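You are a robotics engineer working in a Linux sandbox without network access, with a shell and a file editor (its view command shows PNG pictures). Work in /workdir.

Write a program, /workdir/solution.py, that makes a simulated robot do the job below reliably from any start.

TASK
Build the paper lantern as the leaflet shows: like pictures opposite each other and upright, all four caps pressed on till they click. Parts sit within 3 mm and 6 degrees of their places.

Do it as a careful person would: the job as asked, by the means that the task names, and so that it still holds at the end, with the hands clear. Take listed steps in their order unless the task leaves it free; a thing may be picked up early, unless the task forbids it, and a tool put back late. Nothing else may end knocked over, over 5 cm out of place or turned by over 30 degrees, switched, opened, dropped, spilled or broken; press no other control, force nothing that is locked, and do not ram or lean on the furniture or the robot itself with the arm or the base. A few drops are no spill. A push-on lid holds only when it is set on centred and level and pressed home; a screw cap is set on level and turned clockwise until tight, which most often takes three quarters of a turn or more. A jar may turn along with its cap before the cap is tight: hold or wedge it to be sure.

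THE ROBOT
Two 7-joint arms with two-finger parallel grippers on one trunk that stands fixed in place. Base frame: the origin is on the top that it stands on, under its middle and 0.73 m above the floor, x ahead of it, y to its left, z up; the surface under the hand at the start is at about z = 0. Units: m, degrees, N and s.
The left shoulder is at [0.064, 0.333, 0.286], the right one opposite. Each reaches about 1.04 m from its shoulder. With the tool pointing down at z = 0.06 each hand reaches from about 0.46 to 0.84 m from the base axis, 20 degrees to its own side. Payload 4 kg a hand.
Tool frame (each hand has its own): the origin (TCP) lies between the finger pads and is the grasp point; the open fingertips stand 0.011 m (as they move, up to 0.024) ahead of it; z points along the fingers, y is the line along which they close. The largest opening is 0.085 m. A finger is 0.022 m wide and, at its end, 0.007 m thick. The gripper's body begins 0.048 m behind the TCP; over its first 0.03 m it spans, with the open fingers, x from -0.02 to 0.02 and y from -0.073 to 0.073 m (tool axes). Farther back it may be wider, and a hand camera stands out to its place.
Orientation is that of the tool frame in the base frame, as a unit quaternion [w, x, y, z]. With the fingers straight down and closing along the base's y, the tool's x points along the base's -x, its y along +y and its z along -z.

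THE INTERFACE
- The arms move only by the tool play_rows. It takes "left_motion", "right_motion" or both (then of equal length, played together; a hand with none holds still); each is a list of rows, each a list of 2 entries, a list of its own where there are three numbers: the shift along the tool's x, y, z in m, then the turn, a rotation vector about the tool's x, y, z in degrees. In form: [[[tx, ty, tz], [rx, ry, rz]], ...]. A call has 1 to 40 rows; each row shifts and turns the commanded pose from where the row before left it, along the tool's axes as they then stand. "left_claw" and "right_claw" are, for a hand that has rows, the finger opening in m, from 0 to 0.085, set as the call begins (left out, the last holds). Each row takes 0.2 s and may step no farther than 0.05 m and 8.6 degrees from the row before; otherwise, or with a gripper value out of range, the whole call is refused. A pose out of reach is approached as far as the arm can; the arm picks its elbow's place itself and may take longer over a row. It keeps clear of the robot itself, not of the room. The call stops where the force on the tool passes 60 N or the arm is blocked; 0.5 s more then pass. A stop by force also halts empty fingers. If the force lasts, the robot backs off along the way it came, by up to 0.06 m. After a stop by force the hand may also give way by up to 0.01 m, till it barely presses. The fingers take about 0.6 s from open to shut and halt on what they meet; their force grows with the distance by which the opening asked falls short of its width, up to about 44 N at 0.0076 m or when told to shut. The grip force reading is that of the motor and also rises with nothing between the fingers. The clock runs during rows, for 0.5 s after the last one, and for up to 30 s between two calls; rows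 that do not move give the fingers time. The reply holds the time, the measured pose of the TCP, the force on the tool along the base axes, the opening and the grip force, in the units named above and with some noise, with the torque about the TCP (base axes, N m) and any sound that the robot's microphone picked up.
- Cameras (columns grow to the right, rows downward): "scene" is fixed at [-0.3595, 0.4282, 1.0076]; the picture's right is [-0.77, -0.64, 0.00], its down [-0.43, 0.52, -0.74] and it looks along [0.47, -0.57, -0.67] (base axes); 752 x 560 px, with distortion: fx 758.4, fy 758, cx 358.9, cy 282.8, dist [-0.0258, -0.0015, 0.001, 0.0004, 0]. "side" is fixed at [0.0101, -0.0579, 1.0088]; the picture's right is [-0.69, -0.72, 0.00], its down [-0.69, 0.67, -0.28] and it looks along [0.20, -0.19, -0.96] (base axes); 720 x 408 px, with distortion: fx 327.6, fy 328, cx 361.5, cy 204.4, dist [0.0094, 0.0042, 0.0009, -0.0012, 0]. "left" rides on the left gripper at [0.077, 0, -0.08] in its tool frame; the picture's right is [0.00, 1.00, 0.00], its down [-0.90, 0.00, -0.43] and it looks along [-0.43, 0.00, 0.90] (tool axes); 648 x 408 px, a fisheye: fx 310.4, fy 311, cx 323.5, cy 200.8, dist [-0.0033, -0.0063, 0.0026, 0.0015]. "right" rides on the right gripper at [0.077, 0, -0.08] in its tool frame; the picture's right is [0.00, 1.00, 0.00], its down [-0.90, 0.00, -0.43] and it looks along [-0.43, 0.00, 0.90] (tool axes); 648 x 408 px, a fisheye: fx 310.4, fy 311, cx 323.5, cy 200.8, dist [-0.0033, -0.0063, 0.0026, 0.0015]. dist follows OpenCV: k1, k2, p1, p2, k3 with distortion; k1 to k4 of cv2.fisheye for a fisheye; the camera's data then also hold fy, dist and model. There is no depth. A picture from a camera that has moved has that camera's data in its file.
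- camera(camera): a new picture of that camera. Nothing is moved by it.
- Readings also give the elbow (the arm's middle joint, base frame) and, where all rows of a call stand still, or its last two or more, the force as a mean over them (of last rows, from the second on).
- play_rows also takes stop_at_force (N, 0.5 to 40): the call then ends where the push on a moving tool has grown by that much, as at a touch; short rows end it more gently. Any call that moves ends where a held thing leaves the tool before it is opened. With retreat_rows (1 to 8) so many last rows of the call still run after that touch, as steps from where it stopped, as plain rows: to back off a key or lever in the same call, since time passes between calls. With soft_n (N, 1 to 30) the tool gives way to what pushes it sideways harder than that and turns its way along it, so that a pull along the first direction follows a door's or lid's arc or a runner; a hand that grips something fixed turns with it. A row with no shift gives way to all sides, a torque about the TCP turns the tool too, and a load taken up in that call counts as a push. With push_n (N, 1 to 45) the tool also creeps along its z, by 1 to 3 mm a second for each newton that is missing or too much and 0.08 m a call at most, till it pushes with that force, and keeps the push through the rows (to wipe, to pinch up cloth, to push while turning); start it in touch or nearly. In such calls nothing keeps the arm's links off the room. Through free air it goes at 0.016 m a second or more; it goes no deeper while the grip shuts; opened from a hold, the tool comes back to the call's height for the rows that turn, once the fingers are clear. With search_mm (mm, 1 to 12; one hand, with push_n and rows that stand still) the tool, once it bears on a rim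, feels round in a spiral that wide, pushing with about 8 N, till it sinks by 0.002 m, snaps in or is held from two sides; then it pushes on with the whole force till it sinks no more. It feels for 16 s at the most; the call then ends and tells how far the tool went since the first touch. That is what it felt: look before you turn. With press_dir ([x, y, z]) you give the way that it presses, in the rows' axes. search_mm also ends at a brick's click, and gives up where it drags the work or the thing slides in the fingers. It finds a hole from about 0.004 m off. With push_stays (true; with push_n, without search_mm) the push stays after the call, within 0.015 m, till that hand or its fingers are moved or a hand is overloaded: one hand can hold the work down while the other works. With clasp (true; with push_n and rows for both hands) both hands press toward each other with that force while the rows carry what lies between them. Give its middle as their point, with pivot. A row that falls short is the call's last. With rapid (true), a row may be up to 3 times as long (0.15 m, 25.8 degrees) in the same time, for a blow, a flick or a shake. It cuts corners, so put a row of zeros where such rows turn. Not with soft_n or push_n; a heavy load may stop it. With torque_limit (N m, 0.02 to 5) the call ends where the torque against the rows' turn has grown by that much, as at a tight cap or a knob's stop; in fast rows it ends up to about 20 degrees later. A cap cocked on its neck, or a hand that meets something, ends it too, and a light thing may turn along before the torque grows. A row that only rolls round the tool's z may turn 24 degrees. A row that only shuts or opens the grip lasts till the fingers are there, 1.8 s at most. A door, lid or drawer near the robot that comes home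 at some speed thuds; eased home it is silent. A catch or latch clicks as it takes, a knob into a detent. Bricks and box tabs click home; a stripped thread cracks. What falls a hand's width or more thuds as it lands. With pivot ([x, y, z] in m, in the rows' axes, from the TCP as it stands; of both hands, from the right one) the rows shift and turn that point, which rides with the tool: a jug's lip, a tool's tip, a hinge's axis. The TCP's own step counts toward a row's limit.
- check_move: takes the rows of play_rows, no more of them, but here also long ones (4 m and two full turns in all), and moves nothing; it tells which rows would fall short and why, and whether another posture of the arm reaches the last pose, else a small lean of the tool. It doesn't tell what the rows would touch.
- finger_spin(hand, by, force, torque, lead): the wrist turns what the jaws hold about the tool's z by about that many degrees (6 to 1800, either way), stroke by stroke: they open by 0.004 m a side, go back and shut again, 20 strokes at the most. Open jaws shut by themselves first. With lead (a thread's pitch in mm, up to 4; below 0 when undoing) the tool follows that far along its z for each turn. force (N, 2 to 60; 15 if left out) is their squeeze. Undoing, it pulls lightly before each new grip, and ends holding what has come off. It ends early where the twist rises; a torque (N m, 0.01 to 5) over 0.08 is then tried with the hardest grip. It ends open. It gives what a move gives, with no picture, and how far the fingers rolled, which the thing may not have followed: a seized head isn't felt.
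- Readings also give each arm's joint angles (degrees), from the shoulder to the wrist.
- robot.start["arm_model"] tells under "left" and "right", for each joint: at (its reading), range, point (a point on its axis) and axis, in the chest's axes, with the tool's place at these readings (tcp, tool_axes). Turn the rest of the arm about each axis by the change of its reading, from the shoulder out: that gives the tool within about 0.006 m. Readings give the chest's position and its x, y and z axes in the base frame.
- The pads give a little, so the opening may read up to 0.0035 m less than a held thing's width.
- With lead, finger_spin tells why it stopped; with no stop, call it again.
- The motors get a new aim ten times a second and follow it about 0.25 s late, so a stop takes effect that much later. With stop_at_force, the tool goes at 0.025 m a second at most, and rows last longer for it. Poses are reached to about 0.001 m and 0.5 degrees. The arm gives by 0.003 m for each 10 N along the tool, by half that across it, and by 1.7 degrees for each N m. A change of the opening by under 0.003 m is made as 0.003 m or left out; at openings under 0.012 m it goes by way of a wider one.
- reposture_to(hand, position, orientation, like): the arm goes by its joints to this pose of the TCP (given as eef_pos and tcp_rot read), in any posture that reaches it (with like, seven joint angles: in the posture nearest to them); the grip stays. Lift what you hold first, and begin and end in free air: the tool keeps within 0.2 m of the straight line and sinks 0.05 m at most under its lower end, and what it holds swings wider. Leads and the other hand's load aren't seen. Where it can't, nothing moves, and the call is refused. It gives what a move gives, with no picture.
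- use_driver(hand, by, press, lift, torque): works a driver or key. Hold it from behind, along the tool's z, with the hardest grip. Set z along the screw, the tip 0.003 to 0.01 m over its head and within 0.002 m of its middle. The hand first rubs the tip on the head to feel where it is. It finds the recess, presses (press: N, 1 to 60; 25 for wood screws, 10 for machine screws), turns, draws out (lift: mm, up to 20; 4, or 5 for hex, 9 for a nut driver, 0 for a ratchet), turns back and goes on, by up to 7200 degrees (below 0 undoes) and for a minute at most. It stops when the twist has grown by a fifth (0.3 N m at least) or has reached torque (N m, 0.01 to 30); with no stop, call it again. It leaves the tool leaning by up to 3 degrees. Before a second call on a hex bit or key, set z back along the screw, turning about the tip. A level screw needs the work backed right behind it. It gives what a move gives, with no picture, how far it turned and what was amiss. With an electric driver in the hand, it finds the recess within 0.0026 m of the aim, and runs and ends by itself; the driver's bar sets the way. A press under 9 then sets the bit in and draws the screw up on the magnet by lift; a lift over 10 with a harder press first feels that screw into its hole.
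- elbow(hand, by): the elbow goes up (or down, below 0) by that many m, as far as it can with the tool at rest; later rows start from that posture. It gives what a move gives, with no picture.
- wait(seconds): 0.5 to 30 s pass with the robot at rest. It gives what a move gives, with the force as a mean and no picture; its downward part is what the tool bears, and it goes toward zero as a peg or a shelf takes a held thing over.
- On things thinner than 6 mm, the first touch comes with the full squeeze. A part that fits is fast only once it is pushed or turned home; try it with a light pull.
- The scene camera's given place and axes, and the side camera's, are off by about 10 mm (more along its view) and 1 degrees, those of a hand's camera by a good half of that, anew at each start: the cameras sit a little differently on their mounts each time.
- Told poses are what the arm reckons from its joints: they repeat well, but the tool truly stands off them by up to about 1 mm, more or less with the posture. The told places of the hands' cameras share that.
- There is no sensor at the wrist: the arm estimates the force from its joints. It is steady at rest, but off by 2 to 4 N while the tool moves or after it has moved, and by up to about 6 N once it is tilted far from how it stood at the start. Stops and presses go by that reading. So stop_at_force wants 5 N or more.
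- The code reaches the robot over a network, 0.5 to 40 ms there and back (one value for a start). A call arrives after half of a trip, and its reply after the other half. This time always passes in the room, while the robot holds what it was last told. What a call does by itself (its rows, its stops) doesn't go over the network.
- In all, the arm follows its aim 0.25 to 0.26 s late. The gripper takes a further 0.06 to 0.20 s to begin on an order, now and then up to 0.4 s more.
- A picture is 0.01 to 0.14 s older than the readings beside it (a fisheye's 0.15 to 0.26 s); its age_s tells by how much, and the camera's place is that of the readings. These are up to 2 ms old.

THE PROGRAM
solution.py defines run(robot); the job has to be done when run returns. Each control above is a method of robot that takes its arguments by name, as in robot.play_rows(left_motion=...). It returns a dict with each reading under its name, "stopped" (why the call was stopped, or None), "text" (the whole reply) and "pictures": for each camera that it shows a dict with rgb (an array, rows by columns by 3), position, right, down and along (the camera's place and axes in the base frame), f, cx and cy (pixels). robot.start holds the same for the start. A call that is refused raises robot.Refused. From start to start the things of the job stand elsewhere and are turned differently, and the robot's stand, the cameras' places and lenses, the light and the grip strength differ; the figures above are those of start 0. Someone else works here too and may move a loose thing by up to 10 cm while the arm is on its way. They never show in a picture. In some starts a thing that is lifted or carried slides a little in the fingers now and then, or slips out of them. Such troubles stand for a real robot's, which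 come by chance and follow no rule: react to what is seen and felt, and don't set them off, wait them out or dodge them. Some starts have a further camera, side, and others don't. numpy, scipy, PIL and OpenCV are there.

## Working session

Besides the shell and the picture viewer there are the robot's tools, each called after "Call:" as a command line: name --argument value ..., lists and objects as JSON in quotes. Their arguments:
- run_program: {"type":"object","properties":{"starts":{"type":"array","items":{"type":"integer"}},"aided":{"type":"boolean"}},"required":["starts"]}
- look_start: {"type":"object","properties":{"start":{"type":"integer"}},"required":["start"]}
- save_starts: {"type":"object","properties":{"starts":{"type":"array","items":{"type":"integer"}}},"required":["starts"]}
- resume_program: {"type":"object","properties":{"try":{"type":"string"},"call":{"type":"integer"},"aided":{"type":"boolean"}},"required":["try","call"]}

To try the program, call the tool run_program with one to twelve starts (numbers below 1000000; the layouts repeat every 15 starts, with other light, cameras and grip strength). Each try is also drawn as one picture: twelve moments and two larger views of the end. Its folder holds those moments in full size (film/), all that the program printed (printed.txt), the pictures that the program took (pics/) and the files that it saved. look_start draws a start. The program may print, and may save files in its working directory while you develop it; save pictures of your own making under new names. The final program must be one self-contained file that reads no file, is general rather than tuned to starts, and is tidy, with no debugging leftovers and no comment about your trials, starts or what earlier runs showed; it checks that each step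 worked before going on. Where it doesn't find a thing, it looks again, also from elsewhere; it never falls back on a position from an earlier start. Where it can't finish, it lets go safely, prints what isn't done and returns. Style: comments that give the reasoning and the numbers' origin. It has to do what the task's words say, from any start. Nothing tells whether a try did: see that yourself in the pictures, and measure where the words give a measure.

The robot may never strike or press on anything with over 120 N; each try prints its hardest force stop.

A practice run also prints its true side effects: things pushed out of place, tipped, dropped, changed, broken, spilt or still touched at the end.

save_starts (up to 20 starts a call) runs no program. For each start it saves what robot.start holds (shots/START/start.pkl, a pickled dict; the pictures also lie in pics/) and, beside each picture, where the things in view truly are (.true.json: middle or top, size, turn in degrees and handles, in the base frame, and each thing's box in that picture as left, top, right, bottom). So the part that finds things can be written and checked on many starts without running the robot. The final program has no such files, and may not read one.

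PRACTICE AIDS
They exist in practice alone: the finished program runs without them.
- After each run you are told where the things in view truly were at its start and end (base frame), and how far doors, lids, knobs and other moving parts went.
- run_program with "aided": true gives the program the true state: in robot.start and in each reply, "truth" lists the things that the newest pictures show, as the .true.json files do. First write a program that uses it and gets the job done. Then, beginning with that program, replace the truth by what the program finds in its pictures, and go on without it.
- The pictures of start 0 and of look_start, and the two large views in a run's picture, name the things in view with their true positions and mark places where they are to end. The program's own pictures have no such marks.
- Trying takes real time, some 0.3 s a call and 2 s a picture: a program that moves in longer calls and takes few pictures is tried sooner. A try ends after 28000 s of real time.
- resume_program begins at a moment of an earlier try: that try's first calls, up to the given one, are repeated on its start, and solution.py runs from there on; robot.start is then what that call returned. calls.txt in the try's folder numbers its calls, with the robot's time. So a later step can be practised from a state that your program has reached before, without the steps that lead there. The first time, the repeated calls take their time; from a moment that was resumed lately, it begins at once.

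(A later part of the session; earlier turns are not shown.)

View /tmp/m.png

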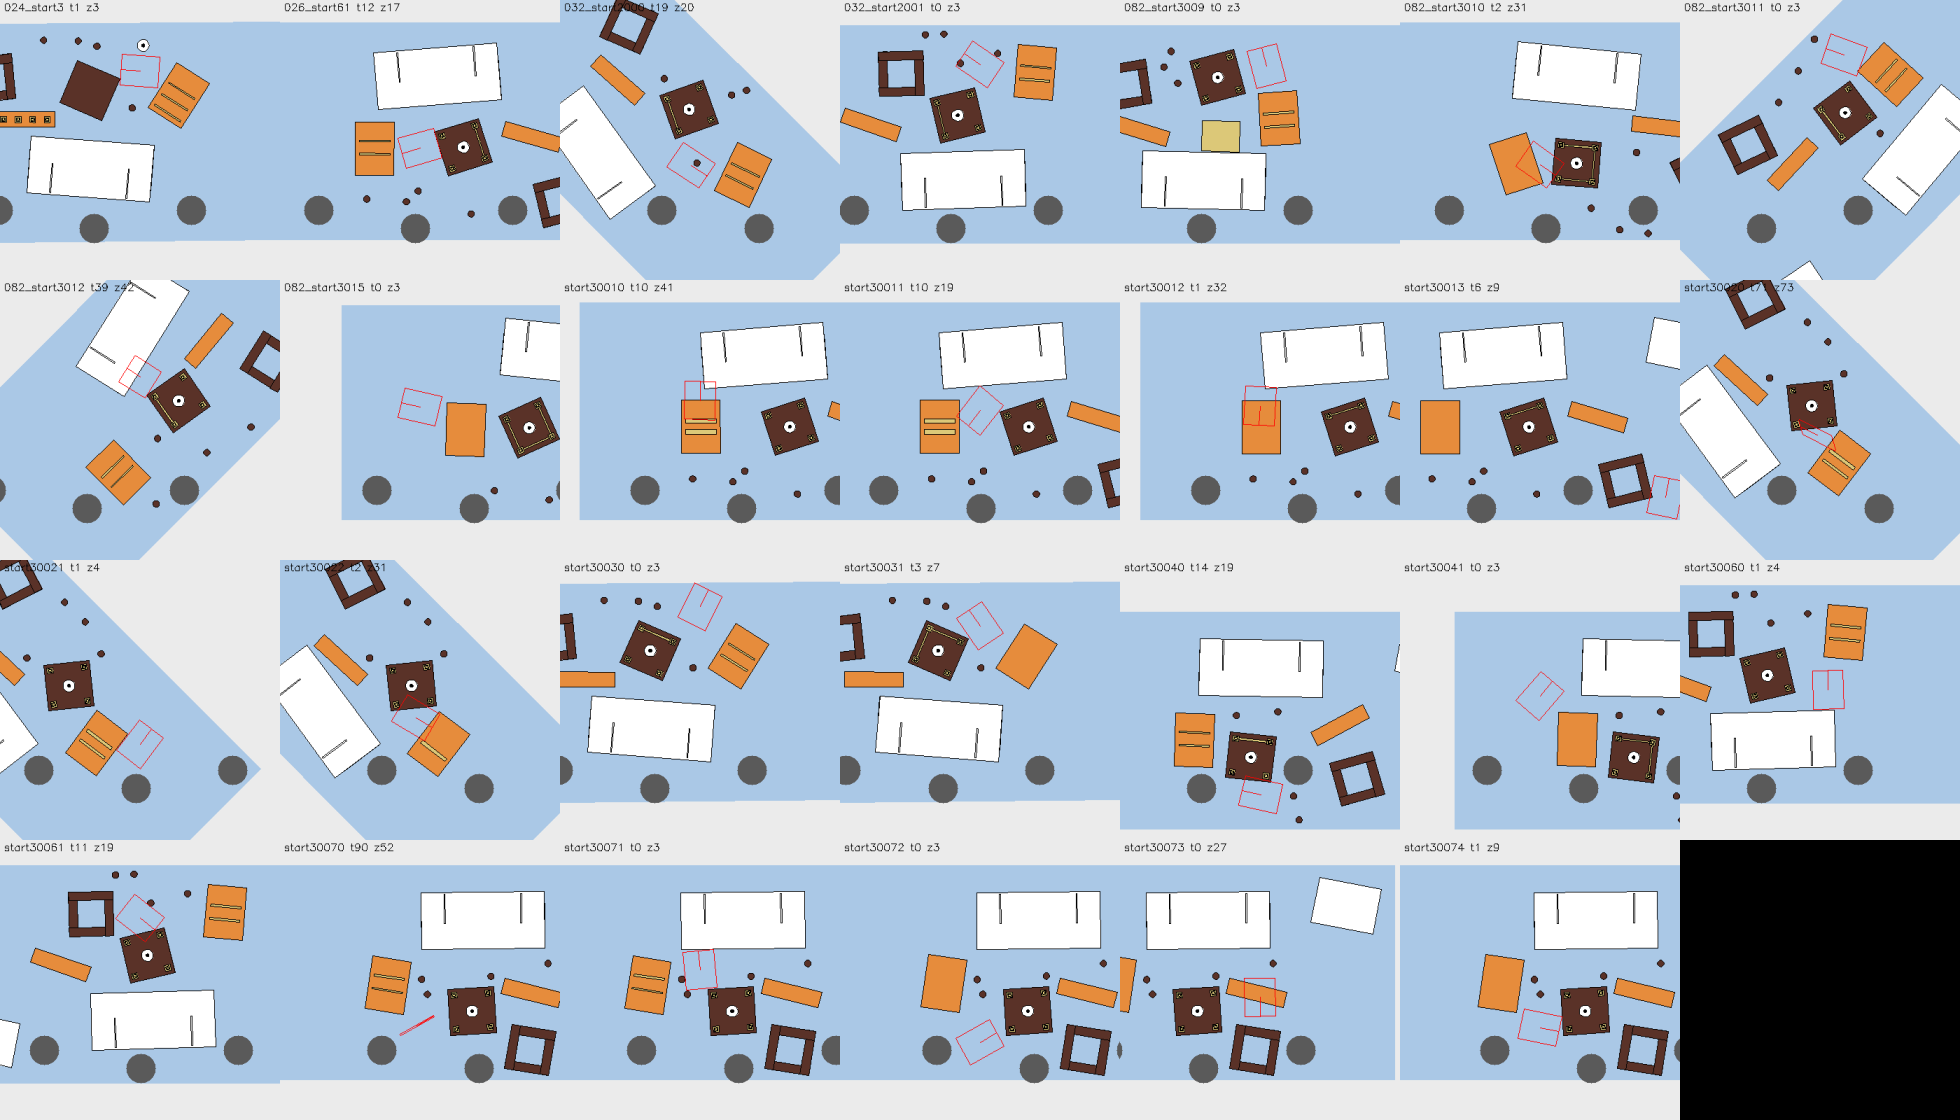

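```bash
cd /workdir && cat dev/case.sh dev/resume.py dev/trace.py dev/drop.py dev/drop4.py dev/show.sh; cat dev/ed.py; ls runs/*/fall*.pkl
```

```text
#!/bin/bash
cd /workdir; echo "_CASE = ('$1', $2)" > /tmp/k.py; dev/build.sh dev/trace.py dev/resume.py dev/exp15.py /tmp/k.py


# ===== development: go on from a saved model =====
def restored(robot, run, n):
    shots = _pk.load(open('/workdir/runs/%s/shots.pkl' % run, 'rb'))['shots']
    s = [x for x in shots if x['n'] <= n and x['cam'] != 'scene'][-1]
    start = dict(_pk.load(open('/workdir/shots/0/start.pkl', 'rb'))); start.update(robot.start); robot.start = start
    c = Cell(robot); c.readings = robot.last = robot.wait(seconds=0.5); T = []
    for k, p, pic, host in s['things']: t = Thing(k, p.copy()); t.picture = pic; T.append(t)
    c.things = T
    for t, x in zip(T, s['things']):
        if x[3] is not None: t.seat = Seat(T[x[3]], inverse(T[x[3]].pose) @ t.pose, 0.014); t.seat = c.seat_of(t) or t.seat
        t.strayed = t.pose[2, 2] < 0.95
    for h, m in zip(c.hands, s['mounts']): h.mount = m.copy(); h.doubt = 0.003
    g = np.array([(x, y) for x in np.arange(0.1, 0.6, 0.02) for y in np.arange(-0.6, 0.6, 0.02)]); c.spots = g[np.argsort(length(g - (0.4, 0)))]
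    return c
def _truth(name, far=0.02):
    return [(x['centre'], x['yaw'], x['tilt']) for x in _LOG['spy'].r.camera(camera='scene').get('truth') if name in x['name'] and x['tilt'] > 3]


# ===== development tracing =====
import pickle as _pk, time as _tm, sys as _sys
np.set_printoptions(precision=3, suppress=True, linewidth=220)
_LOG = {'shots': [], 'truth': None, 't0': _tm.time(), 'log': open('log.txt', 'w')}
def _wrap(cls, name, after):
    f = getattr(cls, name)
    def g(*a, **k):
        r = f(*a, **k); after(r, *a, **k); return r
    setattr(cls, name, g)
class _Spy:
    def __init__(s, r): s.r = r; s.start = r.start; s.Refused = r.Refused; s.n = 0; s.last = r.start
    def __getattr__(s, name):
        def f(**k):
            s.n += 1
            try: r = getattr(s.r, name)(**k)
            except s.r.Refused as e: print('  REFUSED', name, e); raise
            if r.get('truth'): _LOG['truth'] = r['truth']
            if name == 'camera':
                d = dict(r['pictures'][k['camera']]); cell = _LOG.get('cell')
                d.update(cam=k['camera'], truth=r.get('truth'), n=s.n, state={a: b for a, b in s.last.items() if a not in ('pictures', 'truth', 'text')},
                         tag='/'.join(_sys._getframe(i).f_code.co_name for i in (3, 4)),
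                         things=[(t.kind, t.pose.copy(), t.picture, cell.things.index(t.host) if t.host in cell.things else None) for t in cell.things], mounts=[h.mount.copy() for h in cell.hands],
                         held=[None if h.held is None else cell.things.index(h.held) for h in cell.hands])
                d.pop('rgb'); d['file'] = 'pics/%03d_%s.png' % (s.n, k['camera']); _LOG['shots'].append(d)
            elif name == 'check_move':
                if 'every row is in reach' not in r['text']: print('  [%d] CHECK' % s.n, r['text'][:420].replace('\n', ' | '), 'joints', s.last[list(k)[0].split('_')[0] + '_joint angles'])
            else:
                s.last = r
                h = k.get('hand') or list(k)[0].split('_')[0]
                if h in ('left', 'right'):
                    rows = k.get(h + '_motion') or []; tot = np.sum([x[0] for x in rows], 0) * 1e3 if rows else ''
                    T = next(x for x in _LOG['cell'].hands if x.side == h); _LOG['cell'].readings = r
                    print(s.n, '%.1f' % r['time_s'], h[0], '<'.join(_sys._getframe(i).f_code.co_name for i in range(3, 8) if _sys._getframe(i).f_code.co_name[0] != '<' and _sys._getframe(i).f_code.co_name != 'play'), len(rows), np.round(tot, 1) if rows else '', k.get(h + '_claw', ''), '->', r[h + '_eef_pos'], 'lean %.1f yaw %.1f' % (lean_of(T.tool), yaw_of(T.tool)),
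                          'F', r[h + '_contact_force'], 'op', r[h + '_opening'], r[h + '_grasp_force'], 'q', np.round(r[h + '_joint angles']).astype(int).tolist(), r['stopped'] or '', file=_LOG['log'])
                ex = [l[:110] for l in r['text'].split('\n') if not l.startswith(('left_', 'right_', 'chest', 'time_s', 'stopped', 'head pan')) and 'joints allow a turn' not in l]
                if r['stopped'] or ex:
                    h = k.get('hand') or list(k)[0].split('_')[0]
                    print('  [%d] t=%.1f %s' % (s.n, r['time_s'], name), (r['stopped'] or '')[:60], ex, r[h + '_eef_pos'], 'F', r[h + '_contact_force'], r[h + '_opening'], r[h + '_grasp_force'])
            return r
        return f
_wrap(Cell, '__init__', lambda r, s, robot: _LOG.update(cell=s))
_NAMES = {'base': 'base', 'candle': 'candle', 'post': 'grooved', 'panel': ' panel', 'crown': 'crown', 'cap': 'cap', 'leaflet': 'leaflet', 'panel rack': 'panel rack'}
def _vs(t):
    L = [x for x in _LOG['truth'] or [] if _NAMES.get(t.kind, '?') in x['name']]
    if not L: return ''
    x = min(L, key=lambda x: length(np.array(x['centre']) - t.middle))
    per = {'base': 90, 'crown': 90, 'post': 360, 'leaflet': 360, 'cap': 1, 'candle': 1}.get(t.kind, 180)
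    return 'err %s %.1f t%s %s' % (((t.middle - x['centre']) * 1e3).round(1), wrap(yaw_of(t.pose) - x['yaw'], per), x['tilt'], x['name'].split()[0] if t.kind == 'panel' else '')
_best_fit = best_fit
def best_fit(views, group, things, ways, *a, **k):
    old = group[0].middle, group[0].pose
    r = _best_fit(views, group, things, ways, *a, **k)
    who = _sys._getframe(1).f_code.co_name
    if who in ('verify', 'try_at'):
        f = _sys._getframe(2)
        while f.f_code.co_name[0] == '<': f = f.f_back
        who = f.f_code.co_name
    print('    [%d] %s %s(%d) %.2f by %s %.1f %s' % (_LOG['spy'].n, who, group[0].kind, len(group), r, ((group[0].middle - old[0]) * 1e3).round(1), apart(old[1], group[0].pose)[1], _vs(group[0])))
    return r
_choose = Builder.choose
def _chosen(*a, **k):
    t = _tm.process_time(); m = _choose(*a, **k)
    if m: print('MOVE [%d] t=%.0f %s %s %s to %s cost %.0f lean %.0f/%.0f cpu %.1f' % (_LOG['spy'].n, _LOG['spy'].last['time_s'], m.hand.side, m.thing.kind, m.thing.place, m.seat.host.kind if m.seat.host else place_of(m.goal), m.cost, lean_of(m.thing.pose @ m.grip), lean_of(m.goal @ m.grip), _tm.process_time() - t))
    return m
Builder.choose = _chosen
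def _after_cal(r, s, views):
    for h in s.hands: m = step_between(np.eye(4), h.mount); print('  mount', h.side, m[:3] * 1e3, np.degrees(m[3:]))
_wrap(Cell, 'calibrate', _after_cal)
_run = run
def run(robot):
    _LOG['spy'] = _Spy(robot)
    try: _run(_LOG['spy'])
    finally:
        _LOG['log'].close(); _pk.dump(dict(shots=_LOG['shots'], truth=_LOG['truth']), open('shots.pkl', 'wb'))
        for x in _LOG['spy'].r.camera(camera='scene').get('truth') or []:
            print('END', x['name'], x['centre'], x['yaw'], x['tilt'])
        print('real time %.0f s, cpu %.0f s' % (_tm.time() - _LOG['t0'], _tm.process_time())); print(' ' * 3000)
import traceback as _tb
def _loud(cls, name):
    f = getattr(cls, name)
    def g(*a, **k):
        try: return f(*a, **k)
        except (Trouble, Stuck): raise
        except Exception: print('BUG', _tb.format_exc()); raise
    setattr(cls, name, g)
_loud(Builder, 'build'); _loud(Cell, 'survey'); _loud(Cell, 'inspect')


# ===== development: let parts fall on purpose =====
import zlib as _zl
_DROP = {'rng': None, 'count': 0}
_play = Hand.play
def _dropping(self, rows, opening=None, **guards):
    if _DROP['rng'] is None:
        _DROP['rng'] = np.random.default_rng(_zl.crc32(str(self.cell.robot.start['left_joint angles']).encode() + self.cell.robot.start['pictures']['scene']['rgb'].tobytes()[:5000]))
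    names = [_sys._getframe(i).f_code.co_name for i in (1, 2, 3)]
    if self.held is not None and names == ['travel', 'go', 'deliver'] and not self.held.strayed and _DROP['count'] < _MOST:
        kind = self.held.kind
        if _DROP['rng'].uniform() < _CHANCE.get(kind, 0):
            k = int(_DROP['rng'].uniform(0.05, 0.9) * len(rows)); _DROP['count'] += 1
            _play(self, rows[:k]) if k else None
            print('NOTE dropping', kind, 'at', place_of(self.tool), 'call', _LOG['spy'].n)
            try: return _play(self, rows[k:k + 3] + [STILL] * 2, HANDLING[kind].width + 0.008)
            finally:
                _LOG['spy'].r.wait(seconds=2)
                print('NOTE lies', [(x['centre'], x['tilt']) for x in _LOG['spy'].r.camera(camera='scene').get('truth') or [] if _NAMES[kind] in x['name'] and 'rack' not in x['name'] and not any(length(t.middle - x['centre']) < 0.008 for t in self.cell.all(kind))])
    return _play(self, rows, opening, **guards)
Hand.play = _dropping


# ===== development: where do panels come to lie? =====
_D = {'rng': None, 'n': 0}
_play = Hand.play
_travel = Hand.travel
def _dropping(self, target, opening=None):
    if self.held is None or self.held.kind != 'panel' or self.held.strayed: return _travel(self, target, opening)
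    if _D['rng'] is None: _D['rng'] = np.random.default_rng(int(self.cell.robot.start['pictures']['scene']['rgb'].sum()))
    legs = self.room().route(self.posture(), self.arm.solve(target), self.tool_balls(opening), self.held)
    if legs is None: raise OutOfReach('no path')
    legs[0][0], legs[-1][-1] = self.tool, target
    rows = [row for leg in legs for row in rows_through([leg[0], *spaced(leg, 0.03)]) + [STILL]]
    k = int(_D['rng'].uniform(0.05, 1) * len(rows))
    self.play(rows[:k]) if k else None
    print('NOTE dropping at row', k, 'of', len(rows), place_of(self.tool), 'call', _LOG['spy'].n)
    try: self.play(rows[k:k + 3] + [STILL] * 2, 0.013)
    finally: _LOG['spy'].r.wait(seconds=2)
Hand.travel = _dropping
_choose2 = Builder.choose
def _skip(self, parts, seats):
    try: return _choose2(self, parts, seats)
    except Stuck as e:
        p = next(p for p in parts if p.strayed)
        c = self.cell
        print('NOTE lies', p.middle, 'up', p.pose[2, :3], _vs(p), 'call', _LOG['spy'].n)
        _pk.dump(dict(things=[(t.kind, t.pose, t.picture, c.things.index(t.host) if t.host in c.things else None) for t in c.things], n=c.things.index(p), table=(c.table.pose, c.table.solids[0].half), call=_LOG['spy'].n), open('fall%d.pkl' % _D['n'], 'wb')); _D['n'] += 1
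        p.picture = 'gone'
        raise Trouble('skipped')
Builder.choose = _skip
Builder.shove = lambda *a: False
_undone = Builder.undone
def _some(self):
    L = [s for s in _undone(self) if s[1] and 'crown' not in s[0] and 'cap' not in s[0]]
    if not L and _sys._getframe(1).f_code.co_name == 'build': raise Stuck('done')
    return L
Builder.undone = _some
#!/bin/bash
d=$(ls -d /workdir/runs/* | tail -1); [ -n "$1" ] && d=$(ls -d /workdir/runs/$1*)
grep -v "^END\|^ *$\|find panel\|stops so far\|review\| move squeeze\|find cap\|on_crown\|look panel\| move set_down\| move swing\|confirm" $d/printed.txt | cut -c1-170
def sub(path, old, new, count=1):
    path='/workdir/src/'+path if not path.startswith(('/','dev')) else path
    s=open(path).read()
    assert s.count(old)>=1,(path,old[:70])
    open(path,'w').write(s.replace(old,new,count))
def between(path,a,b,new):
    path='/workdir/src/'+path if not path.startswith(('/','dev')) else path
    s=open(path).read(); i=s.index(a); j=s.index(b,i) if b else len(s)
    open(path,'w').write(s[:i]+new+s[j:])
T,A,V,P,H,C,J='10_things.py 20_arms.py 30_vision.py 40_plans.py 50_hands.py 60_cell.py 70_job.py'.split()
K='65_clasp.py'
runs/057_start3001/fall0.pkl
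runs/057_start3001/fall1.pkl
runs/057_start3001/fall2.pkl
runs/057_start3001/fall3.pkl
runs/057_start3002/fall0.pkl
runs/057_start3002/fall1.pkl
runs/057_start3002/fall2.pkl
runs/057_start3003/fall0.pkl
runs/057_start3003/fall1.pkl
runs/057_start3004/fall0.pkl
runs/057_start3004/fall1.pkl
runs/057_start3006/fall0.pkl
runs/057_start3006/fall1.pkl
runs/057_start3007/fall0.pkl
runs/057_start3007/fall1.pkl
runs/057_start3007/fall2.pkl
runs/057_start3007/fall3.pkl
runs/057_start3007/fall4.pkl
```

```bash
cd /workdir && cat src/60_cell.py
```

```text
# ------------------------------------------------------------------------------- knowing the table

def modelled(kind, pose=np.eye(4)):
    """A thing at a pose; a rack comes with its four parts."""
    thing = Thing(kind, pose)
    return [thing] + [Thing(part, seat.pose, seat) for part, seats in thing.seats.items() for seat in seats
                      if kind != 'base']


def border_of(table, leaflet):
    """The space beyond the table's edges, up to the height of a railing. A hand may overhang an edge by 0.05 m.

    The edge that the leaflet faces is open, as that is where its reader would stand.
    """
    reach, front = table.solids[0].half[:2] + 0.05, yaw_of(leaflet.pose) - 90 - yaw_of(table.pose)
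    return Thing('border', table.pose, solids=[block((1, 3, 0.2), (reach[n % 2] + 0.5, 0, 0), 'table', turn('z', yaw))
                                               for n, yaw in enumerate(QUARTERS) if abs(wrap(yaw - front)) > 45])


def stands_in(part, seat):
    """Whether a part sits right in a seat, judged at its middle."""
    middle = shift(*place_of(part.solids[0].frame) * (0, 0, 1))
    offs = np.array([step_between(home @ middle, part.pose @ middle) for home in seat.pose @ twins_of(part)])
    return (np.abs(np.c_[offs[:, :3], np.degrees(offs[:, 3:])]) < LEEWAYS.get(part.kind, LEEWAY)).all(1).any()


def groove_signs(views, post, things):
    """For the post's faces toward +x, +y, -x and -y: how much darker the middle is, and how well seen."""
    sums, weights = np.zeros(4), np.zeros(4)
    heights = np.linspace(0.06, SHOULDER - 0.006, 14)
    for view, (number, yaw) in itertools.product(views, enumerate(QUARTERS)):
        face = post.pose @ turn('z', yaw)
        toward = carry(inverse(face), [view.eye])[0]
        facing = toward[0] / np.hypot(*toward[:2])
        points = carry(face, [(0.01, y, z) for z in heights for y in (-0.0066, 0, 0.0066)])
        seen = view.sees(points, things).reshape(-1, 3).all(1)
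        if facing > 0.4 and toward[0] > 0.035 and seen.sum() > 2:
            light = np.log(sample(view.image, view.pixels(points).reshape(-1, 3, 2)).mean(-1)[seen])
            weight = facing ** 2 * seen.sum() * toward[0] / length(toward - (0, 0, 0.1)) ** 2
            sums[number] += weight * np.median(light[:, ::2].min(1) - light[:, 1])
            weights[number] += weight
    return sums / np.maximum(weights, 1e-9), weights


def picture_on(views, panel, things):
    """Which picture a panel shows, or None if too little is in sight; and how many points say that it is upright.

    A toadstool's red is a half disc over the panel's middle, a fir's green a triangle; both faces show the same.
    """
    x, z = np.meshgrid(np.linspace(-0.036, 0.036, 13), np.linspace(0.023, PANEL_HEIGHT - 0.023, 15))
    drawn = {'toadstool': (z > 0.063) & (np.hypot(x / 0.032, (z - 0.063) / 0.038) < 1),
             'fir': (z > 0.034) & (np.abs(x) < 0.36 * (0.106 - z))}
    shown = {name: np.zeros(x.shape) for name in drawn}
    for view in views:
        toward = unit(carry(inverse(panel.pose), [view.eye])[0] - (0, 0, 0.07))
        points = carry(panel.pose, np.c_[x.ravel(), np.full(x.size, 0.0025 * np.sign(toward[1])), z.ravel()])
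        seen = view.sees(points, things).reshape(x.shape) * (abs(toward[1]) > 0.15)
        for name in drawn:
            shown[name] += seen * sample(view.colour(name), view.pixels(points).reshape(*x.shape, 2))
    best = max(shown, key=lambda name: shown[name].sum())
    if shown[best].sum() < max(6, 0.8 * np.sum([*shown.values()])):
        return None, 0
    return best, shown[best][drawn[best]].sum() - shown[best][drawn[best][::-1]].sum()


class Cell:
    """The robot and what it knows of the table."""

    def __init__(self, robot):
        self.robot, self.readings = robot, robot.start
        self.hands = [Hand(self, side) for side in ('left', 'right')]
        self.things = []
        self.lost = []          # groups of things that are not where they were
        self.fences = {}        # round lost hosts, which are in the way still
        self.doubted = None     # a place that has to be looked at before going on
        self.table = None
        self.border = []        # round the table: what stands beyond it is not known
        self.spots = []         # places of the table that were seen bare
        self.clicks = 0         # how many have been heard

    def call(self, control, **arguments):
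        try:
            self.readings = getattr(self.robot, control)(**arguments)
        except self.robot.Refused as refusal:
            raise OutOfReach(f'{control} was refused: {refusal}') from None
        self.clicks += any(line.startswith('heard') and ('snap' in line or 'click' in line)
                           for line in self.readings['text'].splitlines())
        return self.readings

    def all(self, kind):
        return [thing for thing in self.things if thing.kind == kind]

    def the(self, kind):
        """The only thing of a kind, even while it is lost."""
        return next(thing for thing in itertools.chain(self.things, *self.lost) if thing.kind == kind)

    @property
    def base(self):
        return self.the('base')

    def family(self, host):
        """A thing and the parts that stand in it."""
        return [host] + [thing for thing in self.things if thing.host is host]

    def lose(self, thing):
        """Takes a thing, with what stands in it, out of the model until it is found again."""
        group, thing.seat, thing.strayed = self.family(thing), None, True
        self.things = [other for other in self.things if other not in group]
        self.lost.append(group)
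        if thing.seats:         # it may have been moved by 0.1 m
            top = max(carry(member.pose, member.skin())[:, 2].max() for member in group)
            drum = lathe([(thing.radius + 0.1, 0), (thing.radius + 0.1, top)], (0, 0, 0), 'table')
            self.fences[thing] = Thing('fence', thing.pose, solids=[drum])

    def seat_of(self, part):
        """The seat that a part stands in; where it stands askew, one that only tells how far to lift it."""
        for seat in (seat for host in self.things for seat in host.seats.get(part.kind, ())):
            x, y, z = part.place - place_of(seat.pose)
            if np.hypot(x, y) < 0.015 and stands_in(part, seat):
                return seat
            if np.hypot(x, y) < 0.008 and -0.005 < z < seat.entry and part.pose[2, 2] > 0.9:
                return Seat(seat.host, inverse(seat.host.pose) @ part.pose, seat.entry)
        return None

    def take_seat(self, part):
        """Notes what a part stands in. A seat in the lantern has so little play that it gives the pose."""
        part.seat = self.seat_of(part)
        if part.seat in self.base.seats.get(part.kind, ()):
            part.pose = min(part.seat.pose @ twins_of(part), key=lambda pose: apart(pose, part.pose)[1])

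    def has_room(self, thing):
        """Whether a thing can be where it is thought to be: in a seat, or for the most part outside of all others."""
        inside = [solid.holds(carry(inverse(other.pose) @ thing.pose, thing.core()))
                  for other, solid in pieces_of(self.things) if other is not thing]
        return not inside or np.any(inside, 0).mean() < 0.2 or self.seat_of(thing) is not None

    def stands_out(self, views, group):
        """Whether a find has room and an outline of its own; else it may be a piece of something of its colour."""
        things = [thing for thing in self.things if thing not in group] + group
        return self.has_room(group[0]) and sum(len(outline(view, group, things)[0]) for view in views) > 4 * FEW

    def spare_seats(self, part):
        """Where a part can be set down outside the lantern: in its rack, or on the table."""
        others, handling = [thing for thing in self.things if thing is not part], HANDLING[part.kind]
        for rack in self.all(part.kind + ' rack'):
            for seat in rack.seats[part.kind]:
                if all(length(thing.place - place_of(seat.pose)) > 0.01 for thing in self.things):
                    yield from (Seat(rack, seat.local @ turn('z', yaw), seat.entry)
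                                for yaw in (QUARTERS if part.kind == 'post' else [0]))
        for rest in handling.rests:
            rest = max(rest @ turn('z', QUARTERS), key=lambda pose: pose[2, :3] @ part.pose[2, :3])
            rest = shift(z=rest[2, 3]) @ part.laid_flat(rest)
            rest[:2, 3] -= carry(rest, part.core()).mean(0)[:2]
            skin, taken = carry(rest, part.skin(0.03)), []
            for spot in self.spots:
                if len(taken) < 8 and all(length(spot - other) > 0.1 for other in taken):
                    poses = [on_table(*spot, yaw) for yaw in (range(0, 360, 45) if rest[2, 2] < 0.5 else [0])]
                    poses = [pose for pose in poses if gaps_to(others, carry(pose, skin), 0, table=False).min() > 0.03]
                    taken += [spot] * bool(poses)
                    yield from (Seat(None, pose @ rest, 0.004) for pose in poses)

    def look_round(self, place, distance, bearings, slant=40):
        """Pictures of a place from several sides, by the free hand that has it best within reach."""
        hands = sorted(self.hands, key=lambda hand: abs(length((place - hand.arm.foot)[:2]) - 0.42)
                       + (hand.held is not None))
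        views = (next(filter(None, (hand.view_of(place, distance, slant, bearing) for hand in hands)), None)
                 for bearing in bearings)
        return list(filter(None, views))

    # ------------------------------------------------------------------------------ first look

    def sweep(self, radius, swings):
        """Overhead pictures round the foot of each arm; the long side of a picture lies outward."""
        views = []
        for hand in self.hands:
            for swing in swings:
                try:
                    hand.go(shift(*hand.arm.foot) @ turn('z', swing * hand.outward) @ shift(radius, 0, 0.43)
                            @ turn('z', 90) @ DOWN @ turn('y', 20), FULLY_OPEN if hand.held is None else None)
                except OutOfReach:
                    continue
                views.append(hand.steady_look())
        return [view for view in views if view.useful]

    def search(self, kind, count, views, rough=False):
        """Adds up to count things of a kind to the model: the likeliest whose outlines are there.

        In a rough search the cameras are too far off for outlines, so colour alone counts.
        """
        found, cell = [], 0.012 if kind == 'leaflet' or rough else 0.006 if kind in PERIODS else 0.004
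        for pose, score in Map(views, self.things, (0.3, 0), 0.9, cell).candidates(modelled(kind), 2 * count + 1):
            group = modelled(kind, pose)
            if rough:
                found.append((score * filling(views, group, self.things + group)[0], group))
            elif score > 0.5:
                agrees = best_fit(views, group, self.things + group, [(pose, FLAT, 10)])
                if kind == 'leaflet':       # it covers the same ground either way round
                    ways = [(way, FLAT, 10) for way in group[0].pose @ turn('z', (0, 180))]
                    agrees = best_fit(views, group, self.things + group, ways, bonus=0)
                if agrees > (0.25 if kind == 'leaflet' else 0.4) and self.stands_out(views, group):
                    found.append((score ** 2 * agrees, group))
        for _, group in sorted(found, key=lambda entry: -entry[0]):
            if count and all(length(group[0].place - thing.place) > 0.018 for thing in self.all(kind)):
                self.things += group
                count -= 1

    def large_things(self):
        return [Guess(self.family(thing)) for thing in self.things if thing.kind in PERIODS]

    def level_cameras(self, views):
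        """A first calibration: the pictures of the large things have to agree with each other."""
        for kind in PERIODS:
            self.search(kind, 1, views, rough=True)
        for reach in (24, 12):
            fit(views, self.large_things(), self.things, reach, self.hands)
        self.things = []

    def survey(self):
        """Finds everything. Large things come first: they calibrate the cameras for the small ones."""
        for hand in self.hands:
            hand.rise()
        for hand in sorted(self.hands, key=lambda hand: -hand.tool[1, 3] * hand.outward):
            hand.park()
        views = []
        for sweep in SWEEPS:
            views += self.sweep(*sweep)
            if self.hands[0].doubt > 0.005:
                self.things = []
                self.level_cameras(views)
            for kind in PERIODS:
                if not self.all(kind):
                    self.search(kind, 1, views)
            if self.all('base'):
                if self.hands[0].doubt > 0.005:
                    self.calibrate(views)
                for kind in KIT:
                    if len(self.all(kind)) < KIT[kind]:
                        self.search(kind, KIT[kind] - len(self.all(kind)), views)
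            missing = [kind for kind, count in KIT.items() if len(self.all(kind)) < count]
            if not missing:
                self.table = Map(views, self.things, (0.3, 0), 1.1, 0.01).table()
                self.border = [border_of(self.table, self.the('leaflet'))]
                self.spots = Map(views, [], (0.4, 0), 0.6, 0.02).bare_spots()
                return
        raise Stuck('not found: ' + ', '.join(missing))

    def calibrate(self, overview):
        """Finds how the cameras really sit on the hands.

        Rolling the wrist swings a mount's error round while the things stay put, which tells the
        two apart; two distances tell a shift of the camera from a tilt.
        """
        fit(overview, self.large_things(), self.things, 10, self.hands)
        flat = [Guess([thing]) for thing in self.all('base') + self.all('crown')]
        for hand in self.hands[::-1]:
            target = self.base.place + (0, 0, BASE_TOP)
            views = [hand.view_of(target, distance, roll=roll) for distance, roll in
                     ((0.27, 130), (0.13, 135), (0.13, 45), (0.13, -45), (0.13, -135), (0.27, -50))]
            overview += filter(None, views)
            for reach in (12, 5):
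                fit([view for view in overview if view.hand is hand], flat, self.things, reach, [hand])
            hand.doubt = 0.003
        fit(overview, self.large_things(), self.things, 8)

    def inspect(self, kind):
        """Looks at a rack from its sides until all of its parts are known."""
        rack, views = self.the(kind + ' rack'), []
        for side in (45, 225, 135, 315, 0, 180) if kind == 'post' else (90, 270, 60, 240, 120, 300):
            views += self.look_round(rack.place + (0, 0, 0.11), 0.14, [yaw_of(rack.pose) + side], 45)
            if not self.verify(views, rack):
                self.review(rack.place)
                views = []
            if len(views) > 1:
                fit(views, [Guess([rack])] + [Guess([part], PLAY[kind], part.pose) for part in self.all(kind)],
                    self.things)
                unread = [part for part in self.all(kind) if not self.read(views, part)]
                pictures = [part.picture for part in self.all(kind) if part not in unread]
                if kind == 'panel' and len(unread) == 1 and len(set(pictures)) == 2:
                    unread.pop().picture = min(pictures, key=pictures.count)        # there are two of each
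                if not unread:
                    return
        raise Stuck(f'could not tell the {kind}s apart')

    def read(self, views, part):
        """Reads which way round a post stands, or what a panel shows and which way up. Tells whether that is sure."""
        if part.kind == 'post':
            signs, weights = groove_signs(views, part, self.things)
            votes = np.clip(signs / GROOVE_DARK - 1, -1, 1) * weights / (weights + 5)
            scores = votes + np.roll(votes, -1)
            certain = np.diff(np.sort(scores))[-1] > 0.5
            part.pose = part.pose @ turn('z', 90 * scores.argmax() * certain)
            return certain
        if part.kind == 'panel':
            picture, upright = picture_on(views, part, self.things)
            part.picture = picture or part.picture
            if part.strayed and upright < 0:
                part.pose = part.pose @ shift(z=PANEL_HEIGHT) @ turn('y', 180)
            return abs(upright) > 6 if part.strayed else picture is not None
        return True

    # ----------------------------------------------------------------------------- second looks

    def verify(self, views, thing):
        """Corrects a thing by pictures, and tells whether it is still there; if not, it is lost.

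        What the pictures show too little of is left as it is. A dark part on the dark crown or base
        has little outline to agree with.
        """
        group, before = self.family(thing), thing.pose
        if filling(views, group, self.things)[1] < SPECK:
            return True
        if thing.host is None:
            there = best_fit(views, group, self.things, [(before, STEADY, 5), (before, FLAT, 12)]) > 0.4
        else:
            ways = self.ways_home(thing, before) if thing.host is self.base else [(before, PLAY[thing.kind], 4)]
            score = best_fit(views, group, self.things, ways + [(before, ASKEW, 10)], before, bonus=0.2)
            strict = thing.kind == 'panel' and thing.host is self.base      # askew, most of its face still agrees
            there = score > (0.62 if strict else 0.5 if thing.tone == 'pale' else 0.3)
            if thing.kind == 'post' and not thing.built_in:
                self.read(views, thing)
            self.take_seat(thing)
        if not there:
            self.lose(thing)
        return there

    def review(self, place):
        """Looks again at the loose things round a place, and finds those that are lost.

        What has fallen is sought first, as it may cover things that are still in their places.
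        What is built in counts as loose until panels hold the posts and hide the candle.
        """
        views = self.look_round(place * (1, 1, 0) + (0, 0, 0.05), 0.22, (180, 60, 300))
        walled = any(panel.built_in for panel in self.all('panel'))
        loose = [thing for thing in self.things if (thing.kind in HANDLING or thing.seats)
                 and not (thing.built_in and walled) and all(thing is not hand.held for hand in self.hands)
                 and length((thing.place - place)[:2]) < 0.25]
        self.find_lost(views, [])
        for thing in sorted(loose, key=lambda thing: thing.host is not None):
            if thing in self.things:
                self.verify(views, thing)
        self.find_lost(views, SWEEPS)
        if self.lost:
            raise Stuck(f'a {self.lost[0][0].kind} is nowhere to be seen')
        self.doubted = None

    def find_lost(self, views, sweeps):
        for group in sorted(self.lost, key=lambda group: -group[0].radius):
            if self.find(group, views, sweeps):
                self.lost.remove(group)
                self.fences.pop(group[0], None)

    def find(self, group, views, sweeps):
        """Looks for a lost thing, round its last place and then in sweeps all over; tells whether it was found.

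        Only when a clear find cannot be had will a poorer one do.
        """
        thing, last = group[0], group[0].pose
        for sweep, least in zip((None, *sweeps), (0.6, 0.6, 0.52, 0.45)):
            views = views + self.sweep(*sweep) if sweep else views
            masked = [other for other in self.things
                      if other.tone == thing.tone or other.kind == 'leaflet' or thing.seats]
            area = Map(views, masked, *(((0.3, 0), 0.9, 0.006) if sweep else (place_of(last), 0.3, 0.004)), self.table)
            if thing.seats:
                move_group(group, on_table(0, 0, yaw_of(last) - PERIODS[thing.kind] / 2))
                poses = [pose @ thing.pose for pose, _ in area.candidates(group, 3)]
            else:
                poses = [pose for pose, _, _ in self.ways_home(thing, last)]
                poses += area.landings(thing, self.things, 0.06 if sweep else 0.22)
                if thing.kind == 'cap' and not sweep:
                    poses.append(self.on_crown(views, thing))
            self.things += group
            found = False
            try:
                tried = [(self.try_at(views, group, pose), thing.pose) for pose in poses]
                for score, pose in sorted(tried, key=lambda pair: -pair[0]):
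                    move_group(group, pose)
                    if found := score > 0.25 and self.has_room(thing) and self.confirm(group, least):
                        return True
            finally:
                if not found:
                    self.things = [other for other in self.things if other not in group]
                    move_group(group, last)
        return False

    def ways_home(self, part, pose):
        """Ways to fit a part had it dropped from a pose straight into a free seat."""
        return [(min(seat.pose @ turn('z', QUARTERS), key=lambda home: apart(home, pose)[1]),
                 SNUG if host is self.base else PLAY[part.kind], 4)
                for host in self.things for seat in host.seats.get(part.kind, ())
                if length((seat.pose - pose)[:2, 3]) < 0.015
                and all(other.seat is not seat for other in self.things if other is not part)]

    def on_crown(self, views, cap):
        """The likeliest pose of a cap had it fallen onto the crown, where its colour does not give it away."""
        poses = self.the('crown').pose @ on_bars(*np.arange(-0.06, 0.06, 0.01)) @ shift(z=CROWN_THICK / 2)
        ways = [(pose, FLAT, 6) for pose in poses
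                if all(length(place_of(pose) - other.place) > 0.025 for other in self.all('cap'))]
        best_fit(views, [cap], self.things + [cap], ways, bonus=0)
        return cap.pose

    def try_at(self, views, group, pose):
        """Fits a thing near a pose, in each attitude that it could be mistaken in, and gives its agreement.

        It lies flat on the table or, a cap, on the crown. Any other pose has to agree better: a little
        if a known thing props it or it rocks on its dome, much if not.
        """
        thing, others, results = group[0], [other for other in self.things if other not in group], []
        middle = shift(*place_of(thing.solids[0].frame))
        about = shift(*place_of(pose @ middle)) if thing.kind == 'cap' else pose @ middle
        if thing.kind in ('crown', 'panel') and pose[2, 2] < 0:     # either way up, these have the same outline
            about = about @ turn('y', 180)
        ground = (CROWN_SEAT + CROWN_THICK) * (thing.kind == 'cap' and pose[2, 3] > CROWN_SEAT)
        for start in about @ np.array(ATTITUDES.get(thing.kind, [np.eye(4)])) @ inverse(middle):
            flat = shift(z=ground) @ thing.laid_flat(start)
            results.append((best_fit(views, group, self.things, [(flat, FLAT, 12)]), thing.pose))
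            if not thing.seats and results[-1][0] < 0.8:
                score = best_fit(views, group, self.things, [(start, FREE, 12)])
                propped = gaps_to(others, carry(thing.pose, thing.skin(0.008)), 0, table=False).min() < 0.004
                rocks = thing.kind == 'cap' and thing.pose[2, 2] < -0.25 and thing.lowest < ground + 0.002
                if thing.lowest > -0.002:
                    results.append((score - (0.05 if propped or rocks else 0.2), thing.pose))
        score, pose = max(results, key=lambda result: result[0])
        if ways := self.ways_home(thing, pose):
            seated = best_fit(views, group, self.things, ways, pose)
            if seated > score - 0.15:       # a seat draws in what falls close to it
                return seated
        move_group(group, pose)
        return score

    def confirm(self, group, least):
        """Takes close pictures of a thing that seems to be found, and tells whether it is that thing."""
        thing = group[0]
        across = np.degrees(np.arctan2(thing.pose[1, 2], thing.pose[0, 2])) + 90
        distance = 0.28 if thing.seats else 0.11 if thing.kind == 'cap' else 0.15
        views = self.look_round(thing.middle, distance, across + np.array(QUARTERS))
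        if self.try_at(views, group, thing.pose) < least or not self.stands_out(views, group):
            return False
        for bearing in (45, 225, 135, 315):
            if not self.read(views, thing):
                views += self.look_round(thing.middle, 0.12, [across + bearing], 55)
        self.take_seat(thing)
        return True


END_FOR_END = [np.eye(4), turn('x', 180)]
ATTITUDES = {'post': END_FOR_END, 'candle': END_FOR_END,        # a cap is nearly a ball to the cameras
             'cap': END_FOR_END + [turn('z', yaw + tilt) @ turn('x', tilt)
                                   for tilt, step in ((90, 45), (118, 45), (150, 90)) for yaw in range(0, 360, step)]}
KIT = {'leaflet': 1, 'panel rack': 1, 'post rack': 1, 'base': 1, 'crown': 1, 'candle': 1, 'cap': 4}
SWEEPS = [(0.36, (-62, -20, 25, 70)), (0.5, (-40, 0, 45, 90)), (0.27, (-70, -35, 5, 50, 110))]     # radius, swings
SNUG = (0.0007, 0.0007, 0.0003, 0.5, 0.5, 0.7)      # the play of a part in the lantern
ASKEW = (0.002, 0.002, 0.006, 3, 3, 3)      # a part that did not go home
# How far a part may seem to be off in its seat. A cap stands 2 mm proud until it is pressed. A panel's
# foot lies in shade, which blurs its height and its lean; between two posts it can only be in their grooves.
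LEEWAY = (0.003, 0.003, 0.003, 5, 5, 5)
LEEWAYS = {'cap': (0.003, 0.003, 0.006, 5, 5, 5), 'panel': (0.004, 0.004, 0.008, 10, 5, 5)}
GROOVE_DARK = 0.4       # about half of what a groove is darker than the wood beside it, as a logarithm
PLAY = {'post': (0.001, 0.001, 0, 0.7, 0.7, 2), 'panel': (0.002, 0.001, 0, 2, 0, 0.7)}      # in their racks
```

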